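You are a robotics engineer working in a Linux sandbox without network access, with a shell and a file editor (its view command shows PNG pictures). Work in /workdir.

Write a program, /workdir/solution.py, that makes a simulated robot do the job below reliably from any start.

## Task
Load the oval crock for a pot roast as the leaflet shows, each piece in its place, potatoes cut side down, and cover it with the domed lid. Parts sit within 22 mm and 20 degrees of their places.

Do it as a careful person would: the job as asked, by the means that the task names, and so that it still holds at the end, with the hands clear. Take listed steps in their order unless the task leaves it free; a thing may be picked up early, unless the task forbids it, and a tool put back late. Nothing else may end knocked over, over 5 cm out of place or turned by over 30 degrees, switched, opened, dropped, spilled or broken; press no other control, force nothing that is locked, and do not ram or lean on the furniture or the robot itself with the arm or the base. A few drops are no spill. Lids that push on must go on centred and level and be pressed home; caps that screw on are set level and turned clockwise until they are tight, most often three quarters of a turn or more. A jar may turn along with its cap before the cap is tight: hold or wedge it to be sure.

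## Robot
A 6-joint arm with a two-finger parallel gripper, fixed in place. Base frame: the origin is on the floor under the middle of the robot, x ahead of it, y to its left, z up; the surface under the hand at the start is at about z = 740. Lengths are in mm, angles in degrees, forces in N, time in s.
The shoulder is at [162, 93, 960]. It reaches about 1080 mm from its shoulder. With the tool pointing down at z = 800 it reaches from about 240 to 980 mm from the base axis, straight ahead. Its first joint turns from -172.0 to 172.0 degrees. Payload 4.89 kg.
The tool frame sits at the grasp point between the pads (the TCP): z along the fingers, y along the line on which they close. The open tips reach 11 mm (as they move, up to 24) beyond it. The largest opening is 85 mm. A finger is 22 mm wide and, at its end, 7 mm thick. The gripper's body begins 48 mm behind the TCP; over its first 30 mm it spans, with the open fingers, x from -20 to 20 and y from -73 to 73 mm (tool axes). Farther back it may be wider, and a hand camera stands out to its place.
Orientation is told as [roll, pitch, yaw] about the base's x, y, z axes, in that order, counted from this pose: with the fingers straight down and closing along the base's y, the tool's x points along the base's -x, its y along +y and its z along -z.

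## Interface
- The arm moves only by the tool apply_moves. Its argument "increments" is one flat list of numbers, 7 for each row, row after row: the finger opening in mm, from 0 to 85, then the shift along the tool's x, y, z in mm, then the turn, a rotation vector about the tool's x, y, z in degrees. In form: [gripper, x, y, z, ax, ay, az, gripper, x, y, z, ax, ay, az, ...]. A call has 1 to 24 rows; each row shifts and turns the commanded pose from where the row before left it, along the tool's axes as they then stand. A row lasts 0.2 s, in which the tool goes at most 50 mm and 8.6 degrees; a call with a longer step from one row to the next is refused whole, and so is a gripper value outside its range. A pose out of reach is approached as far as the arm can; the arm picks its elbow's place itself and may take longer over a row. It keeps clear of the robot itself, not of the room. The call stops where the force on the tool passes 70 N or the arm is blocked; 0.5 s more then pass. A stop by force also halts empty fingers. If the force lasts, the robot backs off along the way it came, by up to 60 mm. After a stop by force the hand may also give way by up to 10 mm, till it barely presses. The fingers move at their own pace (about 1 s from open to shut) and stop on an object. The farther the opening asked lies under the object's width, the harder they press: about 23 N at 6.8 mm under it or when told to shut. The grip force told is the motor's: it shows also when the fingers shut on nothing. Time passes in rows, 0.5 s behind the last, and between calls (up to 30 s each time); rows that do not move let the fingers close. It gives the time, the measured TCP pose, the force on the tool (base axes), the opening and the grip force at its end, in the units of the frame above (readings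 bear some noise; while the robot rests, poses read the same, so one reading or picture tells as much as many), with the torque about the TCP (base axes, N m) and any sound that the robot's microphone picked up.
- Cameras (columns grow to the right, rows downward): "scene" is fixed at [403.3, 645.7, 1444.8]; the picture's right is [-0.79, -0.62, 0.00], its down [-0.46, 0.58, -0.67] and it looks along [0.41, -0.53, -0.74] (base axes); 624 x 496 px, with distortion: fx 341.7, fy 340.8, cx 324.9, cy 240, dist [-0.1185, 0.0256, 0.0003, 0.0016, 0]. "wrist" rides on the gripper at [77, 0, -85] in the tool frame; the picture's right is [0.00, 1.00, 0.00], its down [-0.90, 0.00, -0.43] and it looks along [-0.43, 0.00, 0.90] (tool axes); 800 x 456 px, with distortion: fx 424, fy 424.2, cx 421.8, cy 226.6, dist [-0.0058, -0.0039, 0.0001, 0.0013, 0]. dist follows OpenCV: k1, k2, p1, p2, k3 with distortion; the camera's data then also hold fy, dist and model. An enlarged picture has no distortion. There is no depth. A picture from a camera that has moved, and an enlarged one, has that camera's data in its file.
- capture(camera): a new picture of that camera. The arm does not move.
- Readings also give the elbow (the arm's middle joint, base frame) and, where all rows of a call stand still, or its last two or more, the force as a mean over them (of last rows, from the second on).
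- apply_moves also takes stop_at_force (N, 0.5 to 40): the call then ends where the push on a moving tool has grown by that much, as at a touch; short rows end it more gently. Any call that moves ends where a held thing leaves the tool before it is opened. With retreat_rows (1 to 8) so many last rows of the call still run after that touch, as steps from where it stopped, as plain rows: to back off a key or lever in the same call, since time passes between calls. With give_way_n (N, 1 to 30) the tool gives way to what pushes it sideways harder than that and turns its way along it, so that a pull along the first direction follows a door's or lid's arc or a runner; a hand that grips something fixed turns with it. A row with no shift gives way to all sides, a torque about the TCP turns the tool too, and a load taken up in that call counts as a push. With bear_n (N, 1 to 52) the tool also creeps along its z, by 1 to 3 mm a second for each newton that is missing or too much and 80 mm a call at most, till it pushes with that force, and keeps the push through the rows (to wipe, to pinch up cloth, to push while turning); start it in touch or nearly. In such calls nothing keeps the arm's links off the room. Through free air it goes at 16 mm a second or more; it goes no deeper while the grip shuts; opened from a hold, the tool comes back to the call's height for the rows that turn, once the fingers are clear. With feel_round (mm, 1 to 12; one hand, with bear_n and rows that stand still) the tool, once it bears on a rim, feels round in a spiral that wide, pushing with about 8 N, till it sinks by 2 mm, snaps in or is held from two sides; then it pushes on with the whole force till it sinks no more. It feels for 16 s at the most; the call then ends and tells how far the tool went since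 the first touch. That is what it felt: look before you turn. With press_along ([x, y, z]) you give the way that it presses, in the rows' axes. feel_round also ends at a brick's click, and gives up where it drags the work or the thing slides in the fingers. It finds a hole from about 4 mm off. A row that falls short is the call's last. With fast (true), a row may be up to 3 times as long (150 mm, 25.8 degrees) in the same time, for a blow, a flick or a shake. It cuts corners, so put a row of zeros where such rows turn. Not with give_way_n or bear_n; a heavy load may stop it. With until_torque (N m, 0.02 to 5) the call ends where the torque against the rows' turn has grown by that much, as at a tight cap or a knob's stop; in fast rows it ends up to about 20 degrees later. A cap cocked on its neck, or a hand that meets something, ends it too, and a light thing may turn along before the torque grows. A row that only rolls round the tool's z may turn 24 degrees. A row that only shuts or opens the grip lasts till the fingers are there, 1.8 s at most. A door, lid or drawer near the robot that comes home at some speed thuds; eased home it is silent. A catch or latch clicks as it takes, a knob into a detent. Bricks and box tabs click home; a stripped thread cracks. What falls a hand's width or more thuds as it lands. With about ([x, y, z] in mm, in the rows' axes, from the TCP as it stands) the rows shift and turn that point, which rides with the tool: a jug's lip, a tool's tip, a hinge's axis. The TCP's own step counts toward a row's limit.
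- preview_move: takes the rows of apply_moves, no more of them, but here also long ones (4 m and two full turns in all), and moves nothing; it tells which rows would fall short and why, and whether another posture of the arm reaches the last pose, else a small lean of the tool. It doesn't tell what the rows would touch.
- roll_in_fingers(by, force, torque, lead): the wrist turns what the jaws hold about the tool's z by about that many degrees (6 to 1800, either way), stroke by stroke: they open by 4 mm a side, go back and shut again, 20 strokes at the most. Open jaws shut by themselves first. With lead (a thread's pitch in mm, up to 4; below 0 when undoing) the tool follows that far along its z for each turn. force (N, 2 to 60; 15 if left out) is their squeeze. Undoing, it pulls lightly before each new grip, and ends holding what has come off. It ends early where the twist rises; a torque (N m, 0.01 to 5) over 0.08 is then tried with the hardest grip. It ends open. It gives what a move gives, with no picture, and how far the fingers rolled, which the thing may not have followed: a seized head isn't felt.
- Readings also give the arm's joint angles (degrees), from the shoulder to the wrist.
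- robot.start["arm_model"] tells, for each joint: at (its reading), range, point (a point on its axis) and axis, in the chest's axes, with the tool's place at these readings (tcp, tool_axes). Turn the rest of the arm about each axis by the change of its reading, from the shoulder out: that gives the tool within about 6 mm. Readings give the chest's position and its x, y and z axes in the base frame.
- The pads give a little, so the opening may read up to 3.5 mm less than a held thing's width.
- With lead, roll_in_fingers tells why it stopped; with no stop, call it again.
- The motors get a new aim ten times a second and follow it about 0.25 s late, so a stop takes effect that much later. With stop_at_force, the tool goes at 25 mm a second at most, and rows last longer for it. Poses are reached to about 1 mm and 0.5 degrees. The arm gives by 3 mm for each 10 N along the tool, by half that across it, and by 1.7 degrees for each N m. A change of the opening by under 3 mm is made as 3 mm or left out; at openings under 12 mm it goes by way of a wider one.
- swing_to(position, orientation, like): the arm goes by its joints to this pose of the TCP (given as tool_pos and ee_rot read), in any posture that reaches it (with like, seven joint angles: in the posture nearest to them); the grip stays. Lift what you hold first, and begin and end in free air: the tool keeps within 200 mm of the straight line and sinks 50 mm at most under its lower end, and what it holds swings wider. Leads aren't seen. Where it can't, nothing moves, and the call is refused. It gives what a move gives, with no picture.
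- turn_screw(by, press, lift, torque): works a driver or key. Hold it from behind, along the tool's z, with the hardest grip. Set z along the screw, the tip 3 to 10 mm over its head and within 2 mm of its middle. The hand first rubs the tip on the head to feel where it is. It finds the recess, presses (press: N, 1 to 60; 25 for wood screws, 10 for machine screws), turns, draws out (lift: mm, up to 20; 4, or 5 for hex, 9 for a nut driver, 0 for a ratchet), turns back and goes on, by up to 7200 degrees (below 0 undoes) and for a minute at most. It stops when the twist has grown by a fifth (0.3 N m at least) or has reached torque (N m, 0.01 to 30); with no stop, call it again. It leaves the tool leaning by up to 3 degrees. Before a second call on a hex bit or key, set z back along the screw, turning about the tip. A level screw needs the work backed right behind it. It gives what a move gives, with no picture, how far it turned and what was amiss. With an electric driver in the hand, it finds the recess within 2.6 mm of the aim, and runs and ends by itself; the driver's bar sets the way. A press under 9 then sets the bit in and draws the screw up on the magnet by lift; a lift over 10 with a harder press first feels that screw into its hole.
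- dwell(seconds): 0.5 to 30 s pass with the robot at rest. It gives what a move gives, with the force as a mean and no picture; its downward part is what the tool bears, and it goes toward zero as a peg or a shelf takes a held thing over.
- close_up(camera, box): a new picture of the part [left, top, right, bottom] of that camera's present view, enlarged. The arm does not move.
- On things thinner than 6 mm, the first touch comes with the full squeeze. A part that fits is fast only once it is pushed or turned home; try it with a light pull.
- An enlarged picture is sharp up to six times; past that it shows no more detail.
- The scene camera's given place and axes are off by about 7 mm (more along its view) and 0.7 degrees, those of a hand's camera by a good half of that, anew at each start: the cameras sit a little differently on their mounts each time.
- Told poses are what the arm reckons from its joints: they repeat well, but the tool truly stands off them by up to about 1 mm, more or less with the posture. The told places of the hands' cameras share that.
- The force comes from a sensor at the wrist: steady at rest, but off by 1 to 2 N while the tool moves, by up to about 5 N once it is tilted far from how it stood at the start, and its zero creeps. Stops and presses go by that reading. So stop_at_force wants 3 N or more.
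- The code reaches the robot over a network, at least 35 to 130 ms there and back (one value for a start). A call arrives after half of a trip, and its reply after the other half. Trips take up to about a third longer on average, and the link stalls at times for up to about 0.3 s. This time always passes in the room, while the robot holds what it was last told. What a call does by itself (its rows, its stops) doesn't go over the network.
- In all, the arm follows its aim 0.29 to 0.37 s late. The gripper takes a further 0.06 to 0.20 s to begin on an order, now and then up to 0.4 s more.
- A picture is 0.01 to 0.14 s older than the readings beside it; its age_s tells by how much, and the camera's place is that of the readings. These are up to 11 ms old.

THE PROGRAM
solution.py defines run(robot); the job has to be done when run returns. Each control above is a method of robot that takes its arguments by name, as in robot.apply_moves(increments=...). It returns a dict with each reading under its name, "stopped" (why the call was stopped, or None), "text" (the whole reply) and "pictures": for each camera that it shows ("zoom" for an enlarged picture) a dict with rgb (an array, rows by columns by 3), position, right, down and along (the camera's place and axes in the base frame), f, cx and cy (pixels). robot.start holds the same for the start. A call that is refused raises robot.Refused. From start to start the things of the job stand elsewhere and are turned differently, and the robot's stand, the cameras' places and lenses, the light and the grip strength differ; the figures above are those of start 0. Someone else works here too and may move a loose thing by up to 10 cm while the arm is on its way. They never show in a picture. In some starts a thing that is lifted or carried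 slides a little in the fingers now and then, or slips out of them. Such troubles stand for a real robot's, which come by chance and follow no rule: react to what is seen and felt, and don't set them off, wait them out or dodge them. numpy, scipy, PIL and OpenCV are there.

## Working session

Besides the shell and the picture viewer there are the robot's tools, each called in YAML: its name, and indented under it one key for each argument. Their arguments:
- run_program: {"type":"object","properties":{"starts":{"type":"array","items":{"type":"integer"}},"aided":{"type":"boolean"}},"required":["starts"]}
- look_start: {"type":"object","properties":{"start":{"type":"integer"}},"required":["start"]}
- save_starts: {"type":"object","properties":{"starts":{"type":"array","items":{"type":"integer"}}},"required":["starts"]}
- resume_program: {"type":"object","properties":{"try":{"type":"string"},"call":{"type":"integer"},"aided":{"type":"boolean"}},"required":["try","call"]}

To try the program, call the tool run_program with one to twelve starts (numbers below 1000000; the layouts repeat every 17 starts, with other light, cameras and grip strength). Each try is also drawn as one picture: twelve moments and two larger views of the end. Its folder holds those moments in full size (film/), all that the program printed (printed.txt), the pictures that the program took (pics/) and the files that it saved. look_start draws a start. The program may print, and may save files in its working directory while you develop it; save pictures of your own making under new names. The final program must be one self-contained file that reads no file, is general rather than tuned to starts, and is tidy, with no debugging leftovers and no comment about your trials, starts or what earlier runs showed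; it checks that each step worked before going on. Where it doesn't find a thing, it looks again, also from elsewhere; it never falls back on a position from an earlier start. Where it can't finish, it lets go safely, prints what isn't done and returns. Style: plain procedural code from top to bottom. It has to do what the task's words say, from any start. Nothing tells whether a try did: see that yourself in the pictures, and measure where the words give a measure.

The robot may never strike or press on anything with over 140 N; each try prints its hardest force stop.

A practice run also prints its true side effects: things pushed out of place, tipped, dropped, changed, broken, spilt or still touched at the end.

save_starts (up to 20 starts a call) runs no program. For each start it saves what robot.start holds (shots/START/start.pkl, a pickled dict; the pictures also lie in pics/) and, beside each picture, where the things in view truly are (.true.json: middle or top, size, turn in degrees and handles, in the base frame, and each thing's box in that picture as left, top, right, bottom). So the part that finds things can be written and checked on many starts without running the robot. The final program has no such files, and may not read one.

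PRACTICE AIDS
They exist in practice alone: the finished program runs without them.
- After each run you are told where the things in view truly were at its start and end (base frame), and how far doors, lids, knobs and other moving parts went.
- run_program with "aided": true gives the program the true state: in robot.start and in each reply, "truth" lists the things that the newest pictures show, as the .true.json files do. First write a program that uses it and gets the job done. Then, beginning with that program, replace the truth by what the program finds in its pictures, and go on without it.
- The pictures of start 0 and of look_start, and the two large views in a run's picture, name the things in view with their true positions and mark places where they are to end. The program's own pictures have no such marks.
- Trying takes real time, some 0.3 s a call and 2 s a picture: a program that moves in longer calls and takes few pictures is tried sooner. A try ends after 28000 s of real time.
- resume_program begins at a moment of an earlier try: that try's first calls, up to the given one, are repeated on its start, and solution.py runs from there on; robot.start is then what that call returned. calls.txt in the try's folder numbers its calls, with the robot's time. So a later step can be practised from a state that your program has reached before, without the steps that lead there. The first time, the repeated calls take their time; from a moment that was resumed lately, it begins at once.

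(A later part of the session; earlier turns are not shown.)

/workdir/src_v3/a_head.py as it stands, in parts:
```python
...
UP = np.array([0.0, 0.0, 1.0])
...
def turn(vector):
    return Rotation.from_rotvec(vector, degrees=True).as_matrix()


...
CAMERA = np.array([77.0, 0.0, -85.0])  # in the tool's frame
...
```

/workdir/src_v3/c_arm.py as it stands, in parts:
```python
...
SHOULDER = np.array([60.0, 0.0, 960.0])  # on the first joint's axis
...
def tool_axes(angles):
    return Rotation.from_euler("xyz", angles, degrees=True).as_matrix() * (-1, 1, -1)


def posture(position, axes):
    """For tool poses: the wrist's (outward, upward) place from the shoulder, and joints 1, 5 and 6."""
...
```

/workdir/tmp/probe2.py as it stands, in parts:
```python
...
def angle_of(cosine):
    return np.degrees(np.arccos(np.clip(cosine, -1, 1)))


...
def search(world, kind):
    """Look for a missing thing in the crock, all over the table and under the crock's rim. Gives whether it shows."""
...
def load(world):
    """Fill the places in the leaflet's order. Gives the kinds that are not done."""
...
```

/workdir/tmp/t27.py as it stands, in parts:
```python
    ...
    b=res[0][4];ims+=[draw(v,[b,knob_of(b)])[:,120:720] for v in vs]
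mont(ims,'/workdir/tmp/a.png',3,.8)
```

View /workdir/runs/041_start59/film.png

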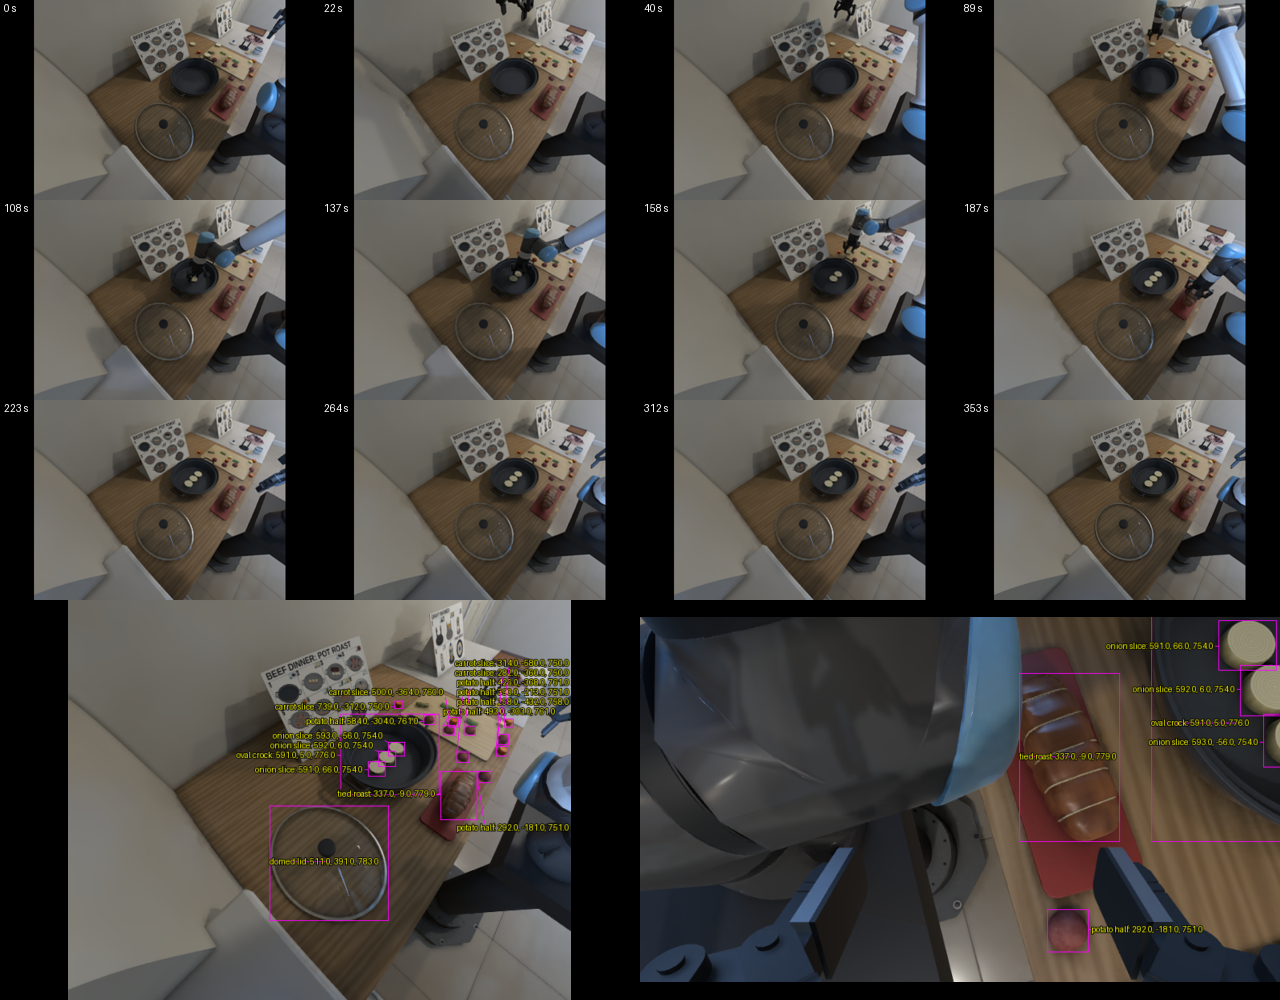

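```bash
cd /workdir && cat > tmp/t31.py <<'EOF'
import pickle,re,sys
exec(''.join(open('/workdir/src/'+f).read() for f in ('a_head.py','b_see.py','c_arm.py')))
np.set_printoptions(precision=0,suppress=True,linewidth=200)
D=pickle.load(open('/workdir/tmp/probe.pkl','rb'))
free=[];bad=[];last=[]
for p,t in D:
    m=re.search(r'\(row (\d+): ([^;]*);',t)
    k=int(m[1])-1 if m else len(p)
    free+=list(p[:k])
    if m: bad.append(p[k]);last.append(p[k-1])
free,bad,last=map(np.array,(free,bad,last))
def frame(P,local):
    ax=tool_axes(P[:,3:]);o,u,sw,b,r=posture(P[:,:3],ax)
    pts=P[:,None,:3]+local@ax.transpose(0,2,1)-SHOULDER
    return np.einsum('nij,nki->nkj',turn(sw[:,None]*UP),pts),o,u,sw,b,r
if __name__=='__main__':
  L=np.array([[0,0,0],CAMERA,[0,0,-142.],[0,0,-242.]])
  q,o,u,sw,b,r=frame(bad,L)
  for i in np.argsort(o)[::3]:
    print(bad[i],'| o,u,sw,b,r',np.array([o[i],u[i],sw[i],b[i],r[i]]),'tcp',q[i,0],'cam',q[i,1],'hub',q[i,3])
EOF
python3 tmp/t31.py
```

```text
[331.  71. 855.   1. -12.  28.] | o,u,sw,b,r [ 90. 120. -25.  80. -52.] tcp [ 216.  178. -105.] cam [161. 103. -38.] hub [190. 134. 131.]
[209.  57. 850.  13. -16. 116.] | o,u,sw,b,r [  91.  152.  -30.   92. -148.] tcp [ 100.  125. -110.] cam [191.  87. -52.] hub [185. 134. 117.]
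[154. -75. 890. -10.  26. -38.] | o,u,sw,b,r [ 93. 178. -63. 110. -24.] tcp [109.  50. -70.] cam [74. 50. 39.] hub [187. 134. 143.]
[ 215.   38.  890.  -13.  -13. -123.] | o,u,sw,b,r [ 95. 187. -22. 100. 104.] tcp [130.  94. -70.] cam [166. 182.  -6.] hub [192. 134. 161.]
[214. 128. 817.  13. -20. 102.] | o,u,sw,b,r [  98.  116.  -21.   81. -127.] tcp [  99.  174. -143.] cam [170.  99. -92.] hub [190. 134.  78.]
[227.  67. 990. -12.  20. -79.] | o,u,sw,b,r [ 99. 292. -36.  86.  40.] tcp [ 97. 152.  30.] cam [ 77. 195. 135.] hub [191. 134. 252.]
[ 148. -109.  895.   -7.   25. -102.] | o,u,sw,b,r [ 103.  195. -101.   96.    1.] tcp [ 90. 107. -65.] cam [ 57. 117.  44.] hub [193. 134. 152.]
[153. 200. 824. -12.  28. -57.] | o,u,sw,b,r [104. 117.  -1.  74.  50.] tcp [  91.  200. -136.] cam [ 90. 234. -26.] hub [194. 134.  73.]
[ 157. -127.  836.   14.  -24.   37.] | o,u,sw,b,r [ 107.  137. -111.   89. -151.] tcp [  84.  136. -124.] cam [182.  98. -80.] hub [196. 134.  91.]
[298. -31. 890.  14.  32. -88.] | o,u,sw,b,r [113. 177. -74.  69.  13.] tcp [ 94. 221. -70.] cam [ 68. 206.  41.] hub [201. 134. 129.]
[ 172. -115.  820.  -15.   17.  -97.] | o,u,sw,b,r [117. 118. -81. 100.  15.] tcp [ 130.   93. -140.] cam [ 88. 127. -39.] hub [211. 134.  84.]
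[175. 233. 852.   9.  10. 205.] | o,u,sw,b,r [ 121.  116.   45.  102. -159.] tcp [ 247.   83. -108.] cam [308.  74. -12.] hub [220. 134. 127.]
[  80. -118.  983.   11.   55.   15.] | o,u,sw,b,r [126. 215. -60. 137. -53.] tcp [112. -43.  23.] cam [134. -23. 133.] hub [208. 134. 157.]
[178.  21. 879.  12.  50.  98.] | o,u,sw,b,r [129. 125.  23. 131. -57.] tcp [117. -26. -81.] cam [138. -18.  31.] hub [214. 134.  72.]
[  49. -119.  949.  -13.  -49. -191.] | o,u,sw,b,r [135. 197. -84. 130. 125.] tcp [118. -23. -11.] cam [167.  80. -16.] hub [219. 134. 143.]
[200. 310. 902. -13.  10. 197.] | o,u,sw,b,r [ 140.  151.   36.   81. -161.] tcp [294. 170. -58.] cam [346. 133.  38.] hub [237. 134. 175.]
[119. 105. 867.   6. -46. -75.] | o,u,sw,b,r [143. 129.  62. 124. 145.] tcp [120.  -3. -93.] cam [197.  82. -89.] hub [227. 134.  75.]
[183. 295. 891.  -3. -21.  22.] | o,u,sw,b,r [149. 129.  53. 103.  30.] tcp [310.  79. -69.] cam [226. 136. -17.] hub [245. 134. 157.]
[ 243. -122.  777.    4.  -47.   42.] | o,u,sw,b,r [ 152.   52. -107.   72. -158.] tcp [  65.  210. -183.] cam [ 166.  156. -181.] hub [224. 134. -17.]
[142. 137. 790.  -7.  29.  36.] | o,u,sw,b,r [155.  86.  27. 102.  -8.] tcp [ 136.   85. -170.] cam [107.  91. -59.] hub [244. 134.  40.]
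[ 143. -225.  792.    2.   15. -112.] | o,u,sw,b,r [ 157.   91. -107.   87.    4.] tcp [ 190.  146. -168.] cam [138. 148. -66.] hub [254. 134.  65.]
[ 336.  117. 1075.    9.   47.  146.] | o,u,sw,b,r [ 160.  255.   30.  136. -118.] tcp [297. -39. 115.] cam [306. -26. 229.] hub [257. 134. 279.]
[157. 219. 876. -13.  -4. -28.] | o,u,sw,b,r [163. 170.  41.  98.  70.] tcp [217. 102. -84.] cam [206. 185.  -6.] hub [262. 134. 151.]
[177.  77. 924.   1.  50.  92.] | o,u,sw,b,r [172. 179.  38. 127. -41.] tcp [140. -12. -36.] cam [150.  -1.  78.] hub [253. 134. 120.]
[ 124. -101.  875.    3.   58.    9.] | o,u,sw,b,r [179. 113. -46. 131. -35.] tcp [117. -25. -85.] cam [140.  -2.  25.] hub [248. 134.  42.]
[200.  -6. 860.   9.  53. -61.] | o,u,sw,b,r [182. 125. -72.  91.  -7.] tcp [  48.  132. -100.] cam [ 70. 123.  12.] hub [242. 134.  45.]
[ 252. -281.  820.    7.   42. -161.] | o,u,sw,b,r [ 187.   80. -110.   54.   45.] tcp [ 198.  277. -140.] cam [189. 271. -25.] hub [278. 134.  38.]
[ 164. -383. 1120.  -11.   34. -228.] | o,u,sw,b,r [ 188.  358. -119.   55.  105.] tcp [286. 275. 160.] cam [308. 286. 272.] hub [288. 134. 357.]
[274. 180. 988.  -0. -28. -59.] | o,u,sw,b,r [190. 247.  36. 118.  96.] tcp [279.  22.  28.] cam [289. 129.  67.] hub [290. 134. 242.]
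[129. -98. 839.   3.  49. -83.] | o,u,sw,b,r [ 194.  112. -102.  101.  -12.] tcp [  83.   87. -121.] cam [97. 88. -7.] hub [260. 134.  37.]
[200. 143. 800. -10. -53. -47.] | o,u,sw,b,r [197.  35.  57. 136. 123.] tcp [ 196.  -41. -160.] cam [ 238.   65. -171.] hub [282. 134. -17.]
[ 227.  341.  973.    7.   11. -101.] | o,u,sw,b,r [201. 226.  42.  89. 144.] tcp [354. 139.  13.] cam [395. 182. 111.] hub [298. 134. 249.]
[  82. -259.  771.    2.  -31. -201.] | o,u,sw,b,r [201.  38. -89. 119. 115.] tcp [ 259.   16. -189.] cam [ 299.  119. -155.] hub [300. 134.  19.]
[175.  35. 954. -14.  51. -30.] | o,u,sw,b,r [207. 220. -28. 102.   1.] tcp [85. 84. -6.] cam [102. 104. 106.] hub [270. 134. 142.]
[ 227. -341.  840.    5.  -33.  -12.] | o,u,sw,b,r [ 210.   98. -108.   58. -100.] tcp [ 274.  263. -120.] cam [293. 154. -91.] hub [308. 134.  82.]
[144. 182. 766.   3.  47.   1.] | o,u,sw,b,r [212.  45.   8.  82.   5.] tcp [ 109.  168. -194.] cam [117. 163. -79.] hub [282. 134. -27.]
[208. 328. 949.  12.  -2. -79.] | o,u,sw,b,r [214. 211.  50.  99. 129.] tcp [347.  96. -11.] cam [384. 168.  69.] hub [313. 134. 225.]
[191. -92. 820.  12.  42. -36.] | o,u,sw,b,r [219. 103. -69. 101. -24.] tcp [ 132.   90. -140.] cam [141.  74. -26.] hub [293. 134.  36.]
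[ 210.  392. 1037.   15.   13.  -40.] | o,u,sw,b,r [222. 283.  41.  75.  85.] tcp [372. 196.  77.] cam [342. 248. 175.] hub [319. 134. 305.]
[  71. -420.  781.  -14.  -12.  -50.] | o,u,sw,b,r [ 224.   19. -108.   88.  -56.] tcp [ 395.  143. -179.] cam [ 328.   75. -114.] hub [319. 134.  50.]
[  92. -419.  784.   -1.  -16.  -83.] | o,u,sw,b,r [ 229.   29. -108.   84.  -23.] tcp [ 389.  158. -176.] cam [ 300.  119. -116.] hub [326. 134.  56.]
[  99. -381.  913.   -8.  -19.   10.] | o,u,sw,b,r [ 236.  189. -119.   70. -128.] tcp [316. 217. -47.] cam [368. 130.   8.] hub [336. 134. 180.]
[  21. -257.  802.    7.   49.  -17.] | o,u,sw,b,r [246.  43. -91. 134. -61.] tcp [ 258.  -33. -158.] cam [272. -23. -45.] hub [336. 134.  -1.]
[ 149. -431.  909.  -12.  -19.   -7.] | o,u,sw,b,r [ 248.  157. -108.   69.  -98.] tcp [381. 220. -51.] cam [383. 118.   2.] hub [347. 134. 172.]
[ 192.  269. 1092.   -6.  -20.  -63.] | o,u,sw,b,r [251. 383.  50. 105. 116.] tcp [292.  71. 132.] cam [340. 160. 186.] hub [348. 134. 358.]
[  92. -258.  775.   11.  -39. -223.] | o,u,sw,b,r [254.  42. -84. 123. 143.] tcp [ 260.    2. -185.] cam [ 336.   87. -168.] hub [345. 134.  -0.]
[ 118. -376.  780.    4.   10. -154.] | o,u,sw,b,r [ 255.   65. -109.   80.   46.] tcp [ 338.  175. -180.] cam [291. 215. -83.] hub [355. 134.  58.]
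[140. 139. 789.  -6. -58. -75.] | o,u,sw,b,r [257.  35.  59. 122. 153.] tcp [ 160.    4. -171.] cam [ 244.   79. -192.] hub [319. 134. -44.]
[ 145. -383.  838.  -12.  -45.   11.] | o,u,sw,b,r [ 261.   90. -125.   51. -140.] tcp [ 268.  287. -122.] cam [ 336.  195. -118.] hub [351. 134.  45.]
[  94. -459.  799.   -4.  -20.  -47.] | o,u,sw,b,r [ 266.   45. -112.   74.  -62.] tcp [ 414.  201. -161.] cam [ 365.  112. -107.] hub [363. 134.  67.]
[ 110. -255.  790.   -8.   41.  -40.] | o,u,sw,b,r [269.  59. -80. 122. -35.] tcp [ 260.    6. -170.] cam [250.  13. -56.] hub [357. 134.  11.]
[  79. -359.  892.   -9.    1. -199.] | o,u,sw,b,r [ 272.  187. -110.   89.   89.] tcp [332. 139. -68.] cam [344. 214.  18.] hub [370. 134. 171.]
[ 120. -396.  996.    6.   13. -151.] | o,u,sw,b,r [ 277.  280. -110.   77.   41.] tcp [352. 190.  36.] cam [304. 220. 136.] hub [376. 134. 270.]
[  94. -399.  783.   -8.   -7.   52.] | o,u,sw,b,r [ 279.   69. -111.   80. -163.] tcp [ 359.  176. -177.] cam [ 439.  139. -104.] hub [379. 134.  61.]
[ 120. -383.  844.    6.   15. -135.] | o,u,sw,b,r [ 288.  136. -109.   78.   26.] tcp [ 342.  182. -116.] cam [290. 198. -14.] hub [386. 134. 117.]
[ -17. -454.  882.   11.  -15. -187.] | o,u,sw,b,r [ 295.  126. -111.  101.   73.] tcp [452.  87. -78.] cam [413. 176. -17.] hub [392. 134. 152.]
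[  79. -239.  828.   -4.   41. -109.] | o,u,sw,b,r [ 297.  115. -112.   96.   -2.] tcp [ 214.  108. -132.] cam [212. 114. -18.] hub [372. 134.  49.]
[  29. -238.  892.   12.   41.  -65.] | o,u,sw,b,r [ 299.  173. -111.  109.  -35.] tcp [233.  57. -68.] cam [243.  42.  45.] hub [377. 134. 111.]
[ 155. -430.  894.  -13.   37. -204.] | o,u,sw,b,r [ 306.  152. -116.   55.   79.] tcp [344. 274. -66.] cam [363. 286.  46.] hub [402. 134. 122.]
[  -1. -375. 1130.  -10.   11. -123.] | o,u,sw,b,r [ 319.  425. -114.   98.    9.] tcp [367.  99. 170.] cam [310. 123. 266.] hub [417. 134. 404.]
[ 172. -382.  839.   -6.  -45.   29.] | o,u,sw,b,r [ 343.  107. -114.   59. -150.] tcp [ 304.  257. -121.] cam [ 390.  181. -116.] hub [424. 134.  49.]
[   2. -456.  792.   -1.    9. -120.] | o,u,sw,b,r [ 379.   86. -114.   90.    6.] tcp [ 440.  134. -168.] cam [378. 142. -72.] hub [478. 134.  71.]
[ 139. -433.  789.   -7.   36. -160.] | o,u,sw,b,r [ 407.   73. -110.   68.   42.] tcp [ 378.  224. -171.] cam [379. 240. -58.] hub [493. 134.  22.]
[  33. -459.  874.   -9.   24. -133.] | o,u,sw,b,r [ 450.  175. -111.   89.   20.] tcp [439. 137. -86.] cam [410. 163.  22.] hub [541. 134. 133.]
```

```bash
cd /workdir && cat > tmp/t32.py <<'EOF'
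exec(open('/workdir/tmp/t31.py').read().replace("__main__","x"))
def feats(P):
    L=np.array([[0,0,0],CAMERA,[0,0,-142.],[0,0,-242.]])
    q,o,u,sw,b,r=frame(P,L)
    d=np.hypot(o,u);lift=np.degrees(np.arctan2(u,o))+angle_of((425**2+d*d-392**2)/(2*425*d))
    return dict(q=q,o=o,u=u,sw=sw,lift=lift,d=d,b=b,r=r)
F,B,La=feats(free),feats(bad),feats(last)
def pl(ax,x,y,box):
    im=np.full((500,560,3),255,np.uint8)
    for S,c,rad in ((F,(170,170,170),1),(La,(0,160,0),2),(B,(0,0,255),2)):
        for a,b in zip(x(S),y(S)): cv2.circle(im,(int((a-box[0])/(box[1]-box[0])*560),int(500-(b-box[2])/(box[3]-box[2])*500)),rad,c,-1)
    cv2.putText(im,ax+str(box),(4,16),0,.5,(0,0,0),1);return im
ims=[pl('sw/lift',lambda S:S['sw'],lambda S:S['lift'],(-140,80,60,170)),pl('sw/o',lambda S:S['sw'],lambda S:S['o'],(-140,80,80,580)),
 pl('tcp o/side',lambda S:S['q'][:,0,0],lambda S:S['q'][:,0,1],(0,500,-100,350)),pl('tcp o/up',lambda S:S['q'][:,0,0],lambda S:S['q'][:,0,2],(0,500,-220,220)),
 pl('cam o/side',lambda S:S['q'][:,1,0],lambda S:S['q'][:,1,1],(0,500,-100,350)),pl('cam o/up',lambda S:S['q'][:,1,0],lambda S:S['q'][:,1,2],(0,500,-220,320))]
cv2.imwrite('/workdir/tmp/a.png',np.vstack([np.hstack(ims[:3]),np.hstack(ims[3:])]))
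EOF
python3 tmp/t32.py
```

```text
(no output)
```

View /workdir/tmp/a.png

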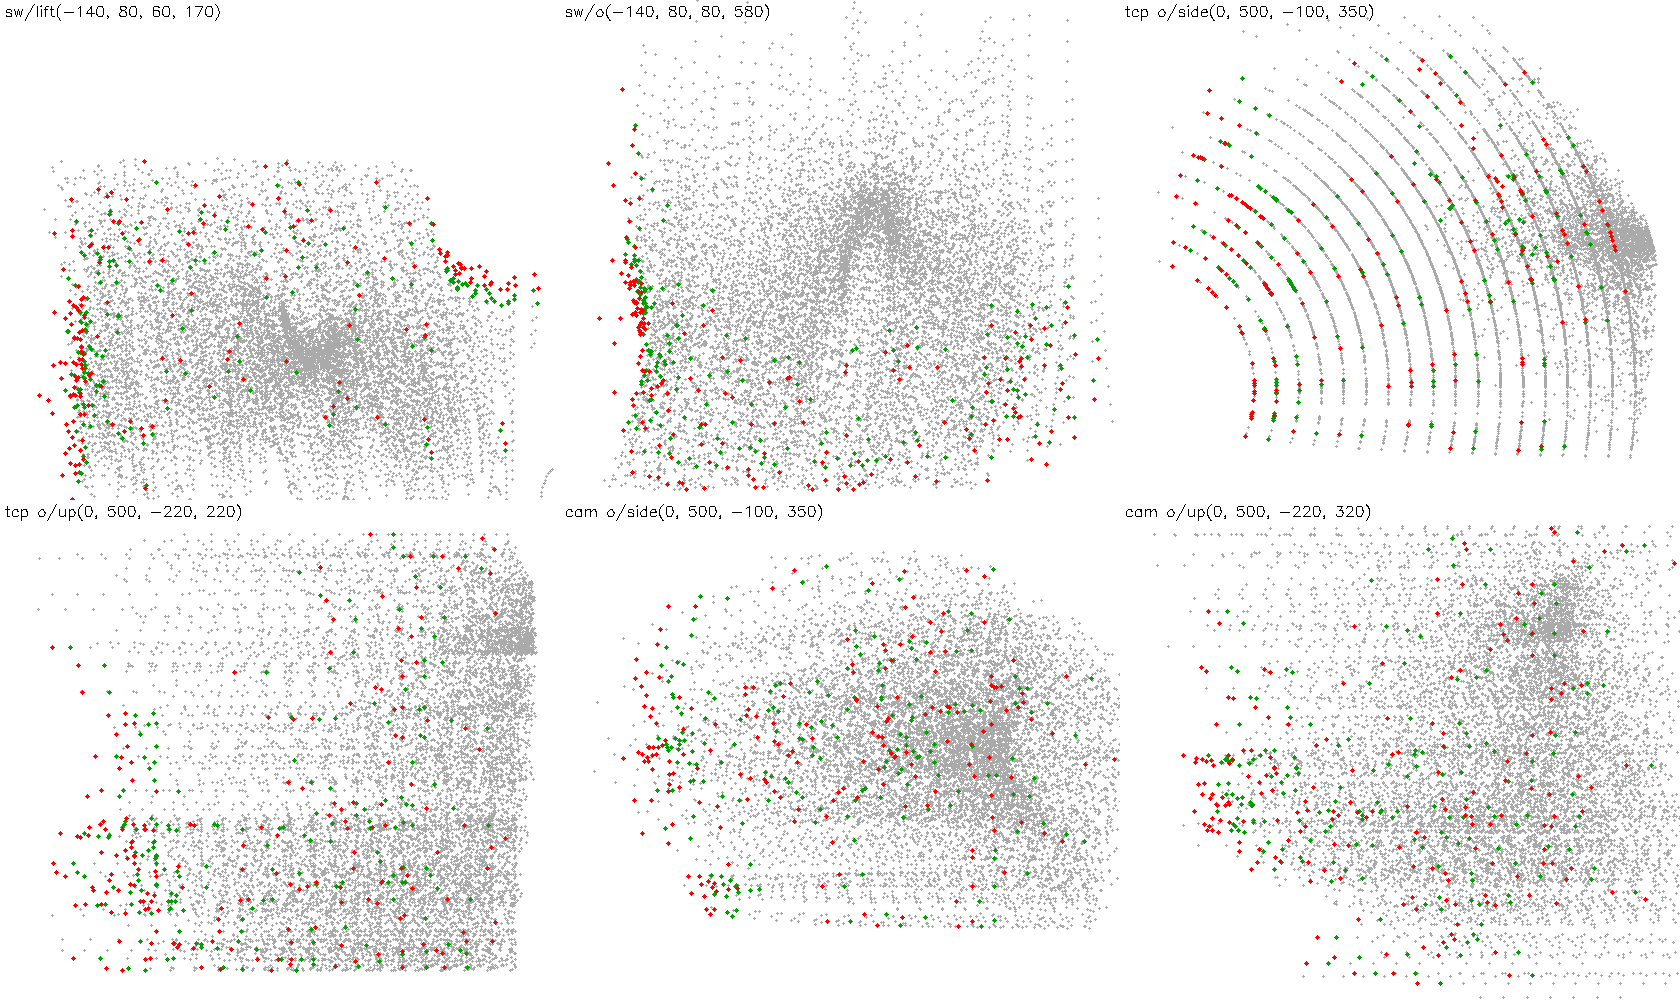

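```bash
cd /workdir && cat > tmp/t33.py <<'EOF'
exec(open('/workdir/tmp/t32.py').read().split('def pl(')[0])
def pl(ax,x,y,box,sel):
    im=np.full((450,520,3),255,np.uint8)
    for S,c,rad in ((F,(150,150,150),1),(B,(0,0,255),2)):
        m=sel(S)
        for a,b in zip(x(S)[m],y(S)[m]): cv2.circle(im,(int((a-box[0])/(box[1]-box[0])*520),int(450-(b-box[2])/(box[3]-box[2])*450)),rad,c,-1)
    cv2.putText(im,ax+str(box),(4,16),0,.5,(0,0,0),1);return im
for S,P in ((F,free),(B,bad)):
    S['P']=P
    ax=tool_axes(P[:,3:]);S['cam']=P[:,:3]+ax@CAMERA;S['hub']=P[:,:3]-242*ax[...,2]
neg=lambda S:S['sw']<-95
mid=lambda S:(S['sw']>-104)&((S['sw']<28)|(S['lift']<102))
R=lambda v:np.hypot(v[:,0]-60,v[:,1])
ims=[pl('sw/lift',lambda S:S['sw'],lambda S:S['lift'],(-135,-95,50,145),neg),pl('sw/d',lambda S:S['sw'],lambda S:S['d'],(-135,-95,100,600),neg),
 pl('tcp xy',lambda S:S['P'][:,0],lambda S:S['P'][:,1],(-50,350,-470,-50),neg),
 pl('tcp xy',lambda S:S['P'][:,0],lambda S:S['P'][:,1],(-50,400,-400,400),mid),pl('cam xy',lambda S:S['cam'][:,0],lambda S:S['cam'][:,1],(-50,400,-400,400),mid),
 pl('tcp x/z',lambda S:S['P'][:,0],lambda S:S['P'][:,2],(-50,400,750,1170),mid)]
cv2.imwrite('/workdir/tmp/a.png',np.vstack([np.hstack(ims[:3]),np.hstack(ims[3:])]))
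import collections
for p,t in D:
    m=re.search(r'\(row (\d+): ',t)
    if m:
        k=int(m[1])-1;f=feats(p[k:k+1])
        if f['sw'][0]<-104 and np.random.rand()<.15: print(f['sw'],t[:330])
EOF
python3 tmp/t33.py
```

```text
[-112.] would fall short: row 23 (row 23: the arm would meet the robot's body; short by 5.0 mm and 0.0 degrees; no clear posture reaches the last pose from here; it does with the tool turned by [-3.0, 12.0, 8.0] degrees about the base axes)
[-110.] would fall short: row 9, 10, 11, 12, 13, 14, 15, 16, 17 (row 9: the arm would meet the robot's body; short by 12.0 mm and 0.0 degrees; another posture of the arm reaches the last pose)
[-109.] would fall short: row 5, 6, 7, 8, 9, 10, 11, 12, 13, 14, 15, 16 (row 5: the arm would meet the robot's body; short by 12.0 mm and 3.0 degrees; no clear posture reaches the last pose from here)
[-108.] would fall short: row 12, 13, 14, 15, 16, 17, 18, 19 (row 12: the arm would meet the robot's body; short by 16.0 mm and 0.0 degrees; no clear posture reaches the last pose from here; it does with the tool turned by [5.0, 14.0, 4.0] degrees about the base axes)
[-113.] would fall short: row 6, 7, 8, 9, 10, 11, 12, 13 (row 6: the arm would meet the robot's body; short by 107.0 mm and 8.0 degrees; no clear posture reaches the last pose from here; it does with the tool turned by [3.0, 15.0, -2.0] degrees about the base axes)
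[-108.] would fall short: row 10, 11, 12, 13, 14, 15 (row 10: the arm would meet the robot's body; short by 5.0 mm and 0.0 degrees; another posture of the arm reaches the last pose)
[-108.] would fall short: row 12, 13, 14, 15, 16, 17 (row 12: the arm would meet the robot's body; short by 18.0 mm and 0.0 degrees; no clear posture reaches the last pose from here; it does with the tool turned by [26.0, 15.0, 5.0] degrees about the base axes)
[-114.] would fall short: row 5, 6, 7, 8, 9, 10, 11 (row 5: the arm would meet the robot's body; short by 104.0 mm and 9.0 degrees; no clear posture reaches the last pose from here; it does with the tool turned by [14.0, 10.0, 24.0] degrees about the base axes)
[-112.] would fall short: row 17, 18, 19, 20, 21, 22, 23 (row 17: the arm would meet the robot's body; short by 9.0 mm and 0.0 degrees; no clear posture reaches the last pose from here; it does with the tool turned by [4.0, 11.0, 10.0] degrees about the base axes)
[-107.] would fall short: row 9, 10, 11, 12 (row 9: the arm would meet the robot's body; short by 6.0 mm and 0.0 degrees; another posture of the arm reaches the last pose)
[-110.] would fall short: row 9, 10, 11, 12, 13, 14, 15, 16, 17 (row 9: the arm would meet the robot's body; short by 23.0 mm and 0.0 degrees; another posture of the arm reaches the last pose)
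[-113.] would fall short: row 5, 6, 7, 8, 9, 10, 11, 12, 13, 14, 15, 16, 17, 18, 19 (row 5: the arm would meet the robot's body; short by 57.0 mm and 11.0 degrees; no clear posture reaches the last pose from here; it does with the tool turned by [-8.0, 12.0, -2.0] degrees about the base axes)
[-109.] would fall short: row 16, 17, 18, 19, 20, 21, 22, 23 (row 16: the arm would meet the robot's body; short by 19.0 mm and 0.0 degrees; no clear posture reaches the last pose from here; it does with the tool turned by [25.0, 12.0, 11.0] degrees about the base axes)
[-105.] would fall short: row 15, 16, 17, 18, 19, 20, 21 (row 15: the arm would meet the robot's body; short by 14.0 mm and 0.0 degrees; no clear posture reaches the last pose from here)
```

View /workdir/tmp/a.png

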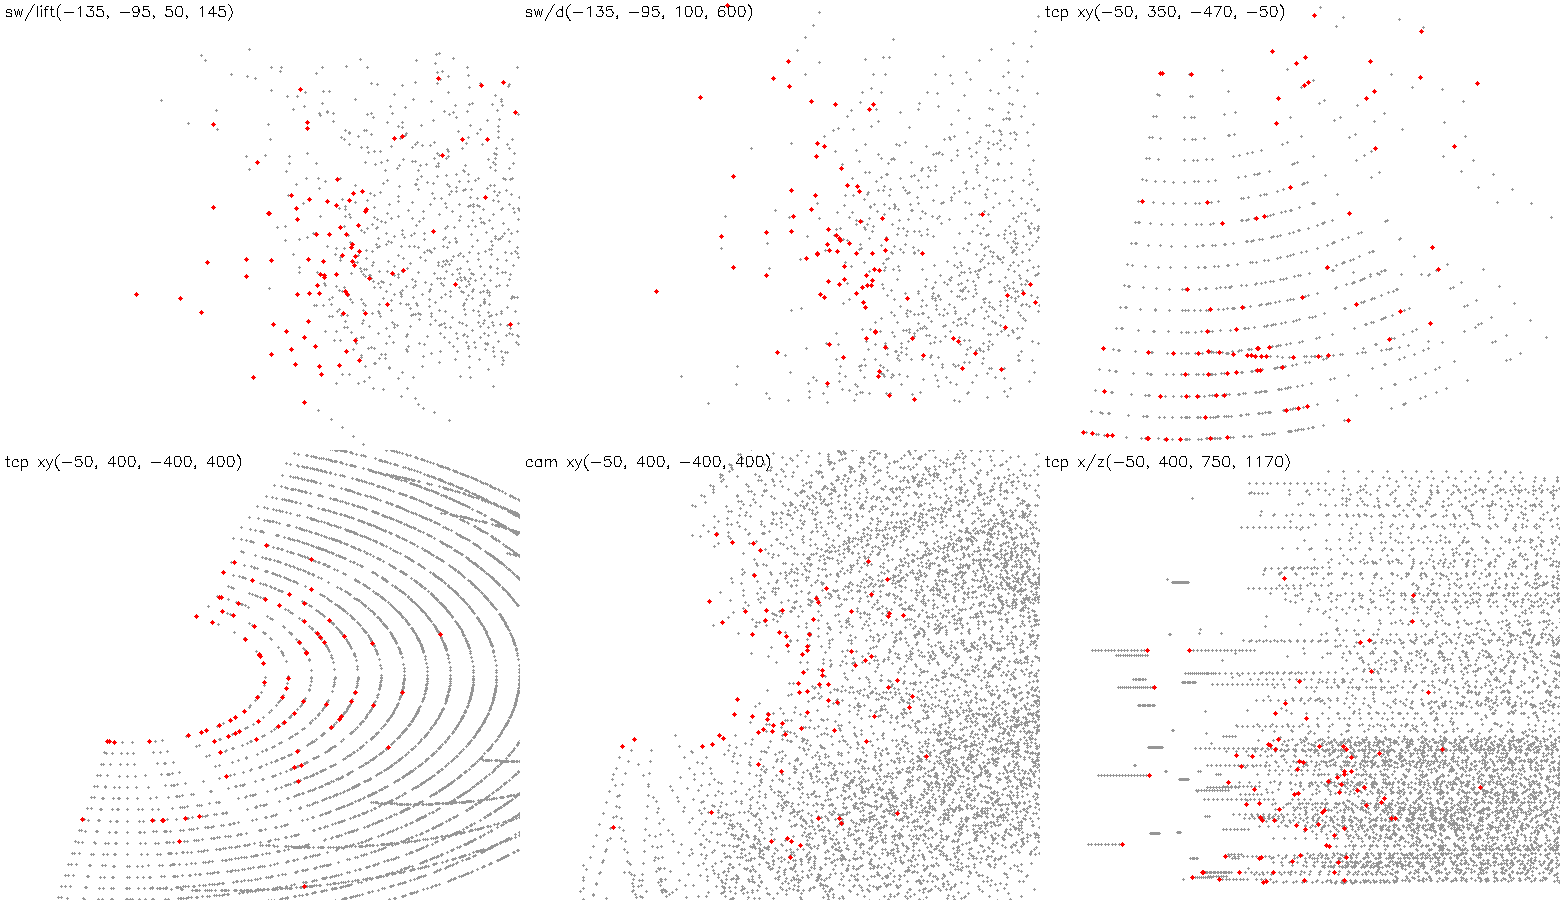

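```bash
cd /workdir && cat > tmp/t34.py <<'EOF'
exec(open('/workdir/tmp/t32.py').read().split('def pl(')[0])
P=np.array([[297.8,-25,z,0,p,-85.] for p in (0,15,20) for z in (830,785)]+[[228.9,-87.4,1003.8,-2.6,33.9,-103.3],[223.1,104.5,1004.8,.3,44.8,88.],[224.4,-76.2,989.7,2,49.4,-83.9],[241.7,-64.5,975.6,1,41.3,-84.5],[198.5,-338.3,1009.1,.1,42.8,-150.8],[170.8,-386.4,998.2,0,47.9,-161.],[137.4,-476.6,998.3,-.2,47.9,-162.8],[149.2,-205.9,1007.7,.5,-.1,72.5]])
f=feats(P)
for i in range(len(P)): print(P[i],'o,u,d,sw,lift,b,r',np.array([f[k][i] for k in ('o','u','d','sw','lift','b','r')]),'tcp',f['q'][i,0],'cam',f['q'][i,1])
def rule(S,P,a=150,bx=165):
    ax=tool_axes(P[:,3:]);cam=P[:,:3]+ax@CAMERA
    r1=S['sw']<-104;r2=(S['sw']>25)&(S['lift']>100)
    r3=np.minimum(S['q'][:,0,0],S['q'][:,1,0])<a
    r4=(P[:,0]<bx)&(np.abs(P[:,1])<275)
    return r1|r2|r3|r4
for a in (120,135,150,165):
    m=rule(B,bad,a);print(a,m.mean(),rule(F,free,a).mean())
m=rule(B,bad,150)
for i in np.where(~m)[0]: print(bad[i],'o,u,d,sw,lift,b,r',np.array([B[k][i] for k in ('o','u','d','sw','lift','b','r')]),'tcp',B['q'][i,0],'cam',B['q'][i,1])
print('free with small d');m=F['d']<175
print(m.sum(),np.sort(F['d'])[:20]);print(np.sort(B['d'])[:20])
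EOF
python3 tmp/t34.py; sed -n 66,76p runs/041_start56/calls.txt
```

```text
[298. -25. 830.   0.   0. -85.] o,u,d,sw,lift,b,r [ 98. 112. 149. -40. 116.  90.  45.] tcp [ 198.  134. -130.] cam [144. 188. -45.]
[298. -25. 785.   0.   0. -85.] o,u,d,sw,lift,b,r [ 98.  67. 119. -40. 100.  90.  45.] tcp [ 198.  134. -175.] cam [144. 188. -90.]
[298. -25. 830.   0.  15. -85.] o,u,d,sw,lift,b,r [123. 125. 176. -51. 113.  82.  33.] tcp [ 169.  169. -130.] cam [126. 198. -28.]
[298. -25. 785.   0.  15. -85.] o,u,d,sw,lift,b,r [123.  80. 147. -51. 100.  82.  33.] tcp [ 169.  169. -175.] cam [126. 198. -73.]
[298. -25. 830.   0.  20. -85.] o,u,d,sw,lift,b,r [136. 127. 186. -54. 110.  80.  30.] tcp [ 161.  177. -130.] cam [124. 199. -24.]
[298. -25. 785.   0.  20. -85.] o,u,d,sw,lift,b,r [136.  82. 159. -54.  98.  80.  30.] tcp [ 161.  177. -175.] cam [124. 199. -69.]
[ 229.  -87. 1004.   -3.   34. -103.] o,u,d,sw,lift,b,r [147. 299. 333. -86. 125.  83.  14.] tcp [ 98. 163.  44.] cam [ 83. 171. 157.]
[ 223.  104. 1005.    0.   45.   88.] o,u,d,sw,lift,b,r [208. 267. 339.  34. 113. 125. -44.] tcp [194.  -4.  45.] cam [197.   0. 159.]
[224. -76. 990.   2.  49. -84.] o,u,d,sw,lift,b,r [218. 263. 342. -81. 111.  86.   2.] tcp [100. 151.  30.] cam [115. 147. 143.]
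[242. -64. 976.   1.  41. -84.] o,u,d,sw,lift,b,r [188. 263. 323. -76. 116.  84.   6.] tcp [106. 161.  16.] cam [104. 160. 130.]
[ 198. -338. 1009.    0.   43. -151.] o,u,d,sw,lift,b,r [ 314.  284.  423. -109.   97.   63.   33.] tcp [273. 243.  49.] cam [274. 242. 164.]
[ 171. -386.  998.    0.   48. -161.] o,u,d,sw,lift,b,r [ 349.  261.  436. -115.   91.   58.   35.] tcp [304. 263.  38.] cam [312. 255. 152.]
[ 137. -477.  998.   -0.   48. -163.] o,u,d,sw,lift,b,r [ 441.  260.  512. -114.   79.   56.   37.] tcp [402. 268.  38.] cam [410. 259. 152.]
[ 149. -206. 1008.    0.   -0.   72.] o,u,d,sw,lift,b,r [  82.  290.  301. -103.  137.   90. -175.] tcp [182. 132.  48.] cam [258. 126. 133.]
120 0.9214659685863874 0.07877888095017166
135 0.9424083769633508 0.08685162846803378
150 0.9528795811518325 0.095945068200798
165 0.9685863874345549 0.11032754941078222
[169. 168. 786.  12. -17. 170.] o,u,d,sw,lift,b,r [ 150.   88.  174.   20.   97.   93. -152.] tcp [ 158.  122. -174.] cam [ 253.   90. -117.]
[ 205. -165.  810.   -9.  -28. -222.] o,u,d,sw,lift,b,r [223. 109. 248. -76.  91.  98. 150.] tcp [ 195.  101. -150.] cam [ 292.  151. -112.]
[ 105. -297.  769.    5.  -34. -162.] o,u,d,sw,lift,b,r [156. -13. 156. -83.  63. 122.  74.] tcp [ 300.    7. -191.] cam [ 271.  115. -163.]
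[ 208. -189.  785.    7.  -46.   65.] o,u,d,sw,lift,b,r [ 276.   64.  283.  -96.   77.   82. -166.] tcp [ 173.  166. -175.] cam [ 284.  137. -172.]
[ 213.   95.  768.    0.  -53. -109.] o,u,d,sw,lift,b,r [255.  25. 256.  29.  70. 122. 152.] tcp [ 180.    7. -192.] cam [ 266.   82. -202.]
[215.  40. 790. -12. -58. -81.] o,u,d,sw,lift,b,r [197.  22. 198.  28.  73. 135. 135.] tcp [ 155.  -38. -170.] cam [ 209.   61. -192.]
[ 213. -377.  870.    8.  -41. -104.] o,u,d,sw,lift,b,r [155.  23. 157. -84.  76.  95.  15.] tcp [390. 115. -90.] cam [279. 141. -78.]
[331.  71. 855.   1. -12.  28.] o,u,d,sw,lift,b,r [ 90. 120. 150. -25. 120.  80. -52.] tcp [ 216.  178. -105.] cam [161. 103. -38.]
[200. 143. 800. -10. -53. -47.] o,u,d,sw,lift,b,r [197.  35. 200.  57.  77. 136. 123.] tcp [ 196.  -41. -160.] cam [ 238.   65. -171.]
free with small d
356 [150. 150. 150. 151. 151. 151. 151. 151. 151. 151. 151. 151. 151. 151. 151. 151. 152. 152. 152. 152.]
[150. 152. 155. 155. 156. 156. 156. 157. 157. 158. 160. 161. 166. 167. 167. 167. 167. 168. 169. 169.]
66 165.3 s apply_moves
67 165.4 s capture
68 169.5 s apply_moves
69 169.6 s capture
70 170.4 s apply_moves
71 172.7 s apply_moves
72 174.2 s apply_moves
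73 176.9 s apply_moves
74 177.0 s capture
75 182.2 s apply_moves
76 183.1 s apply_moves
```

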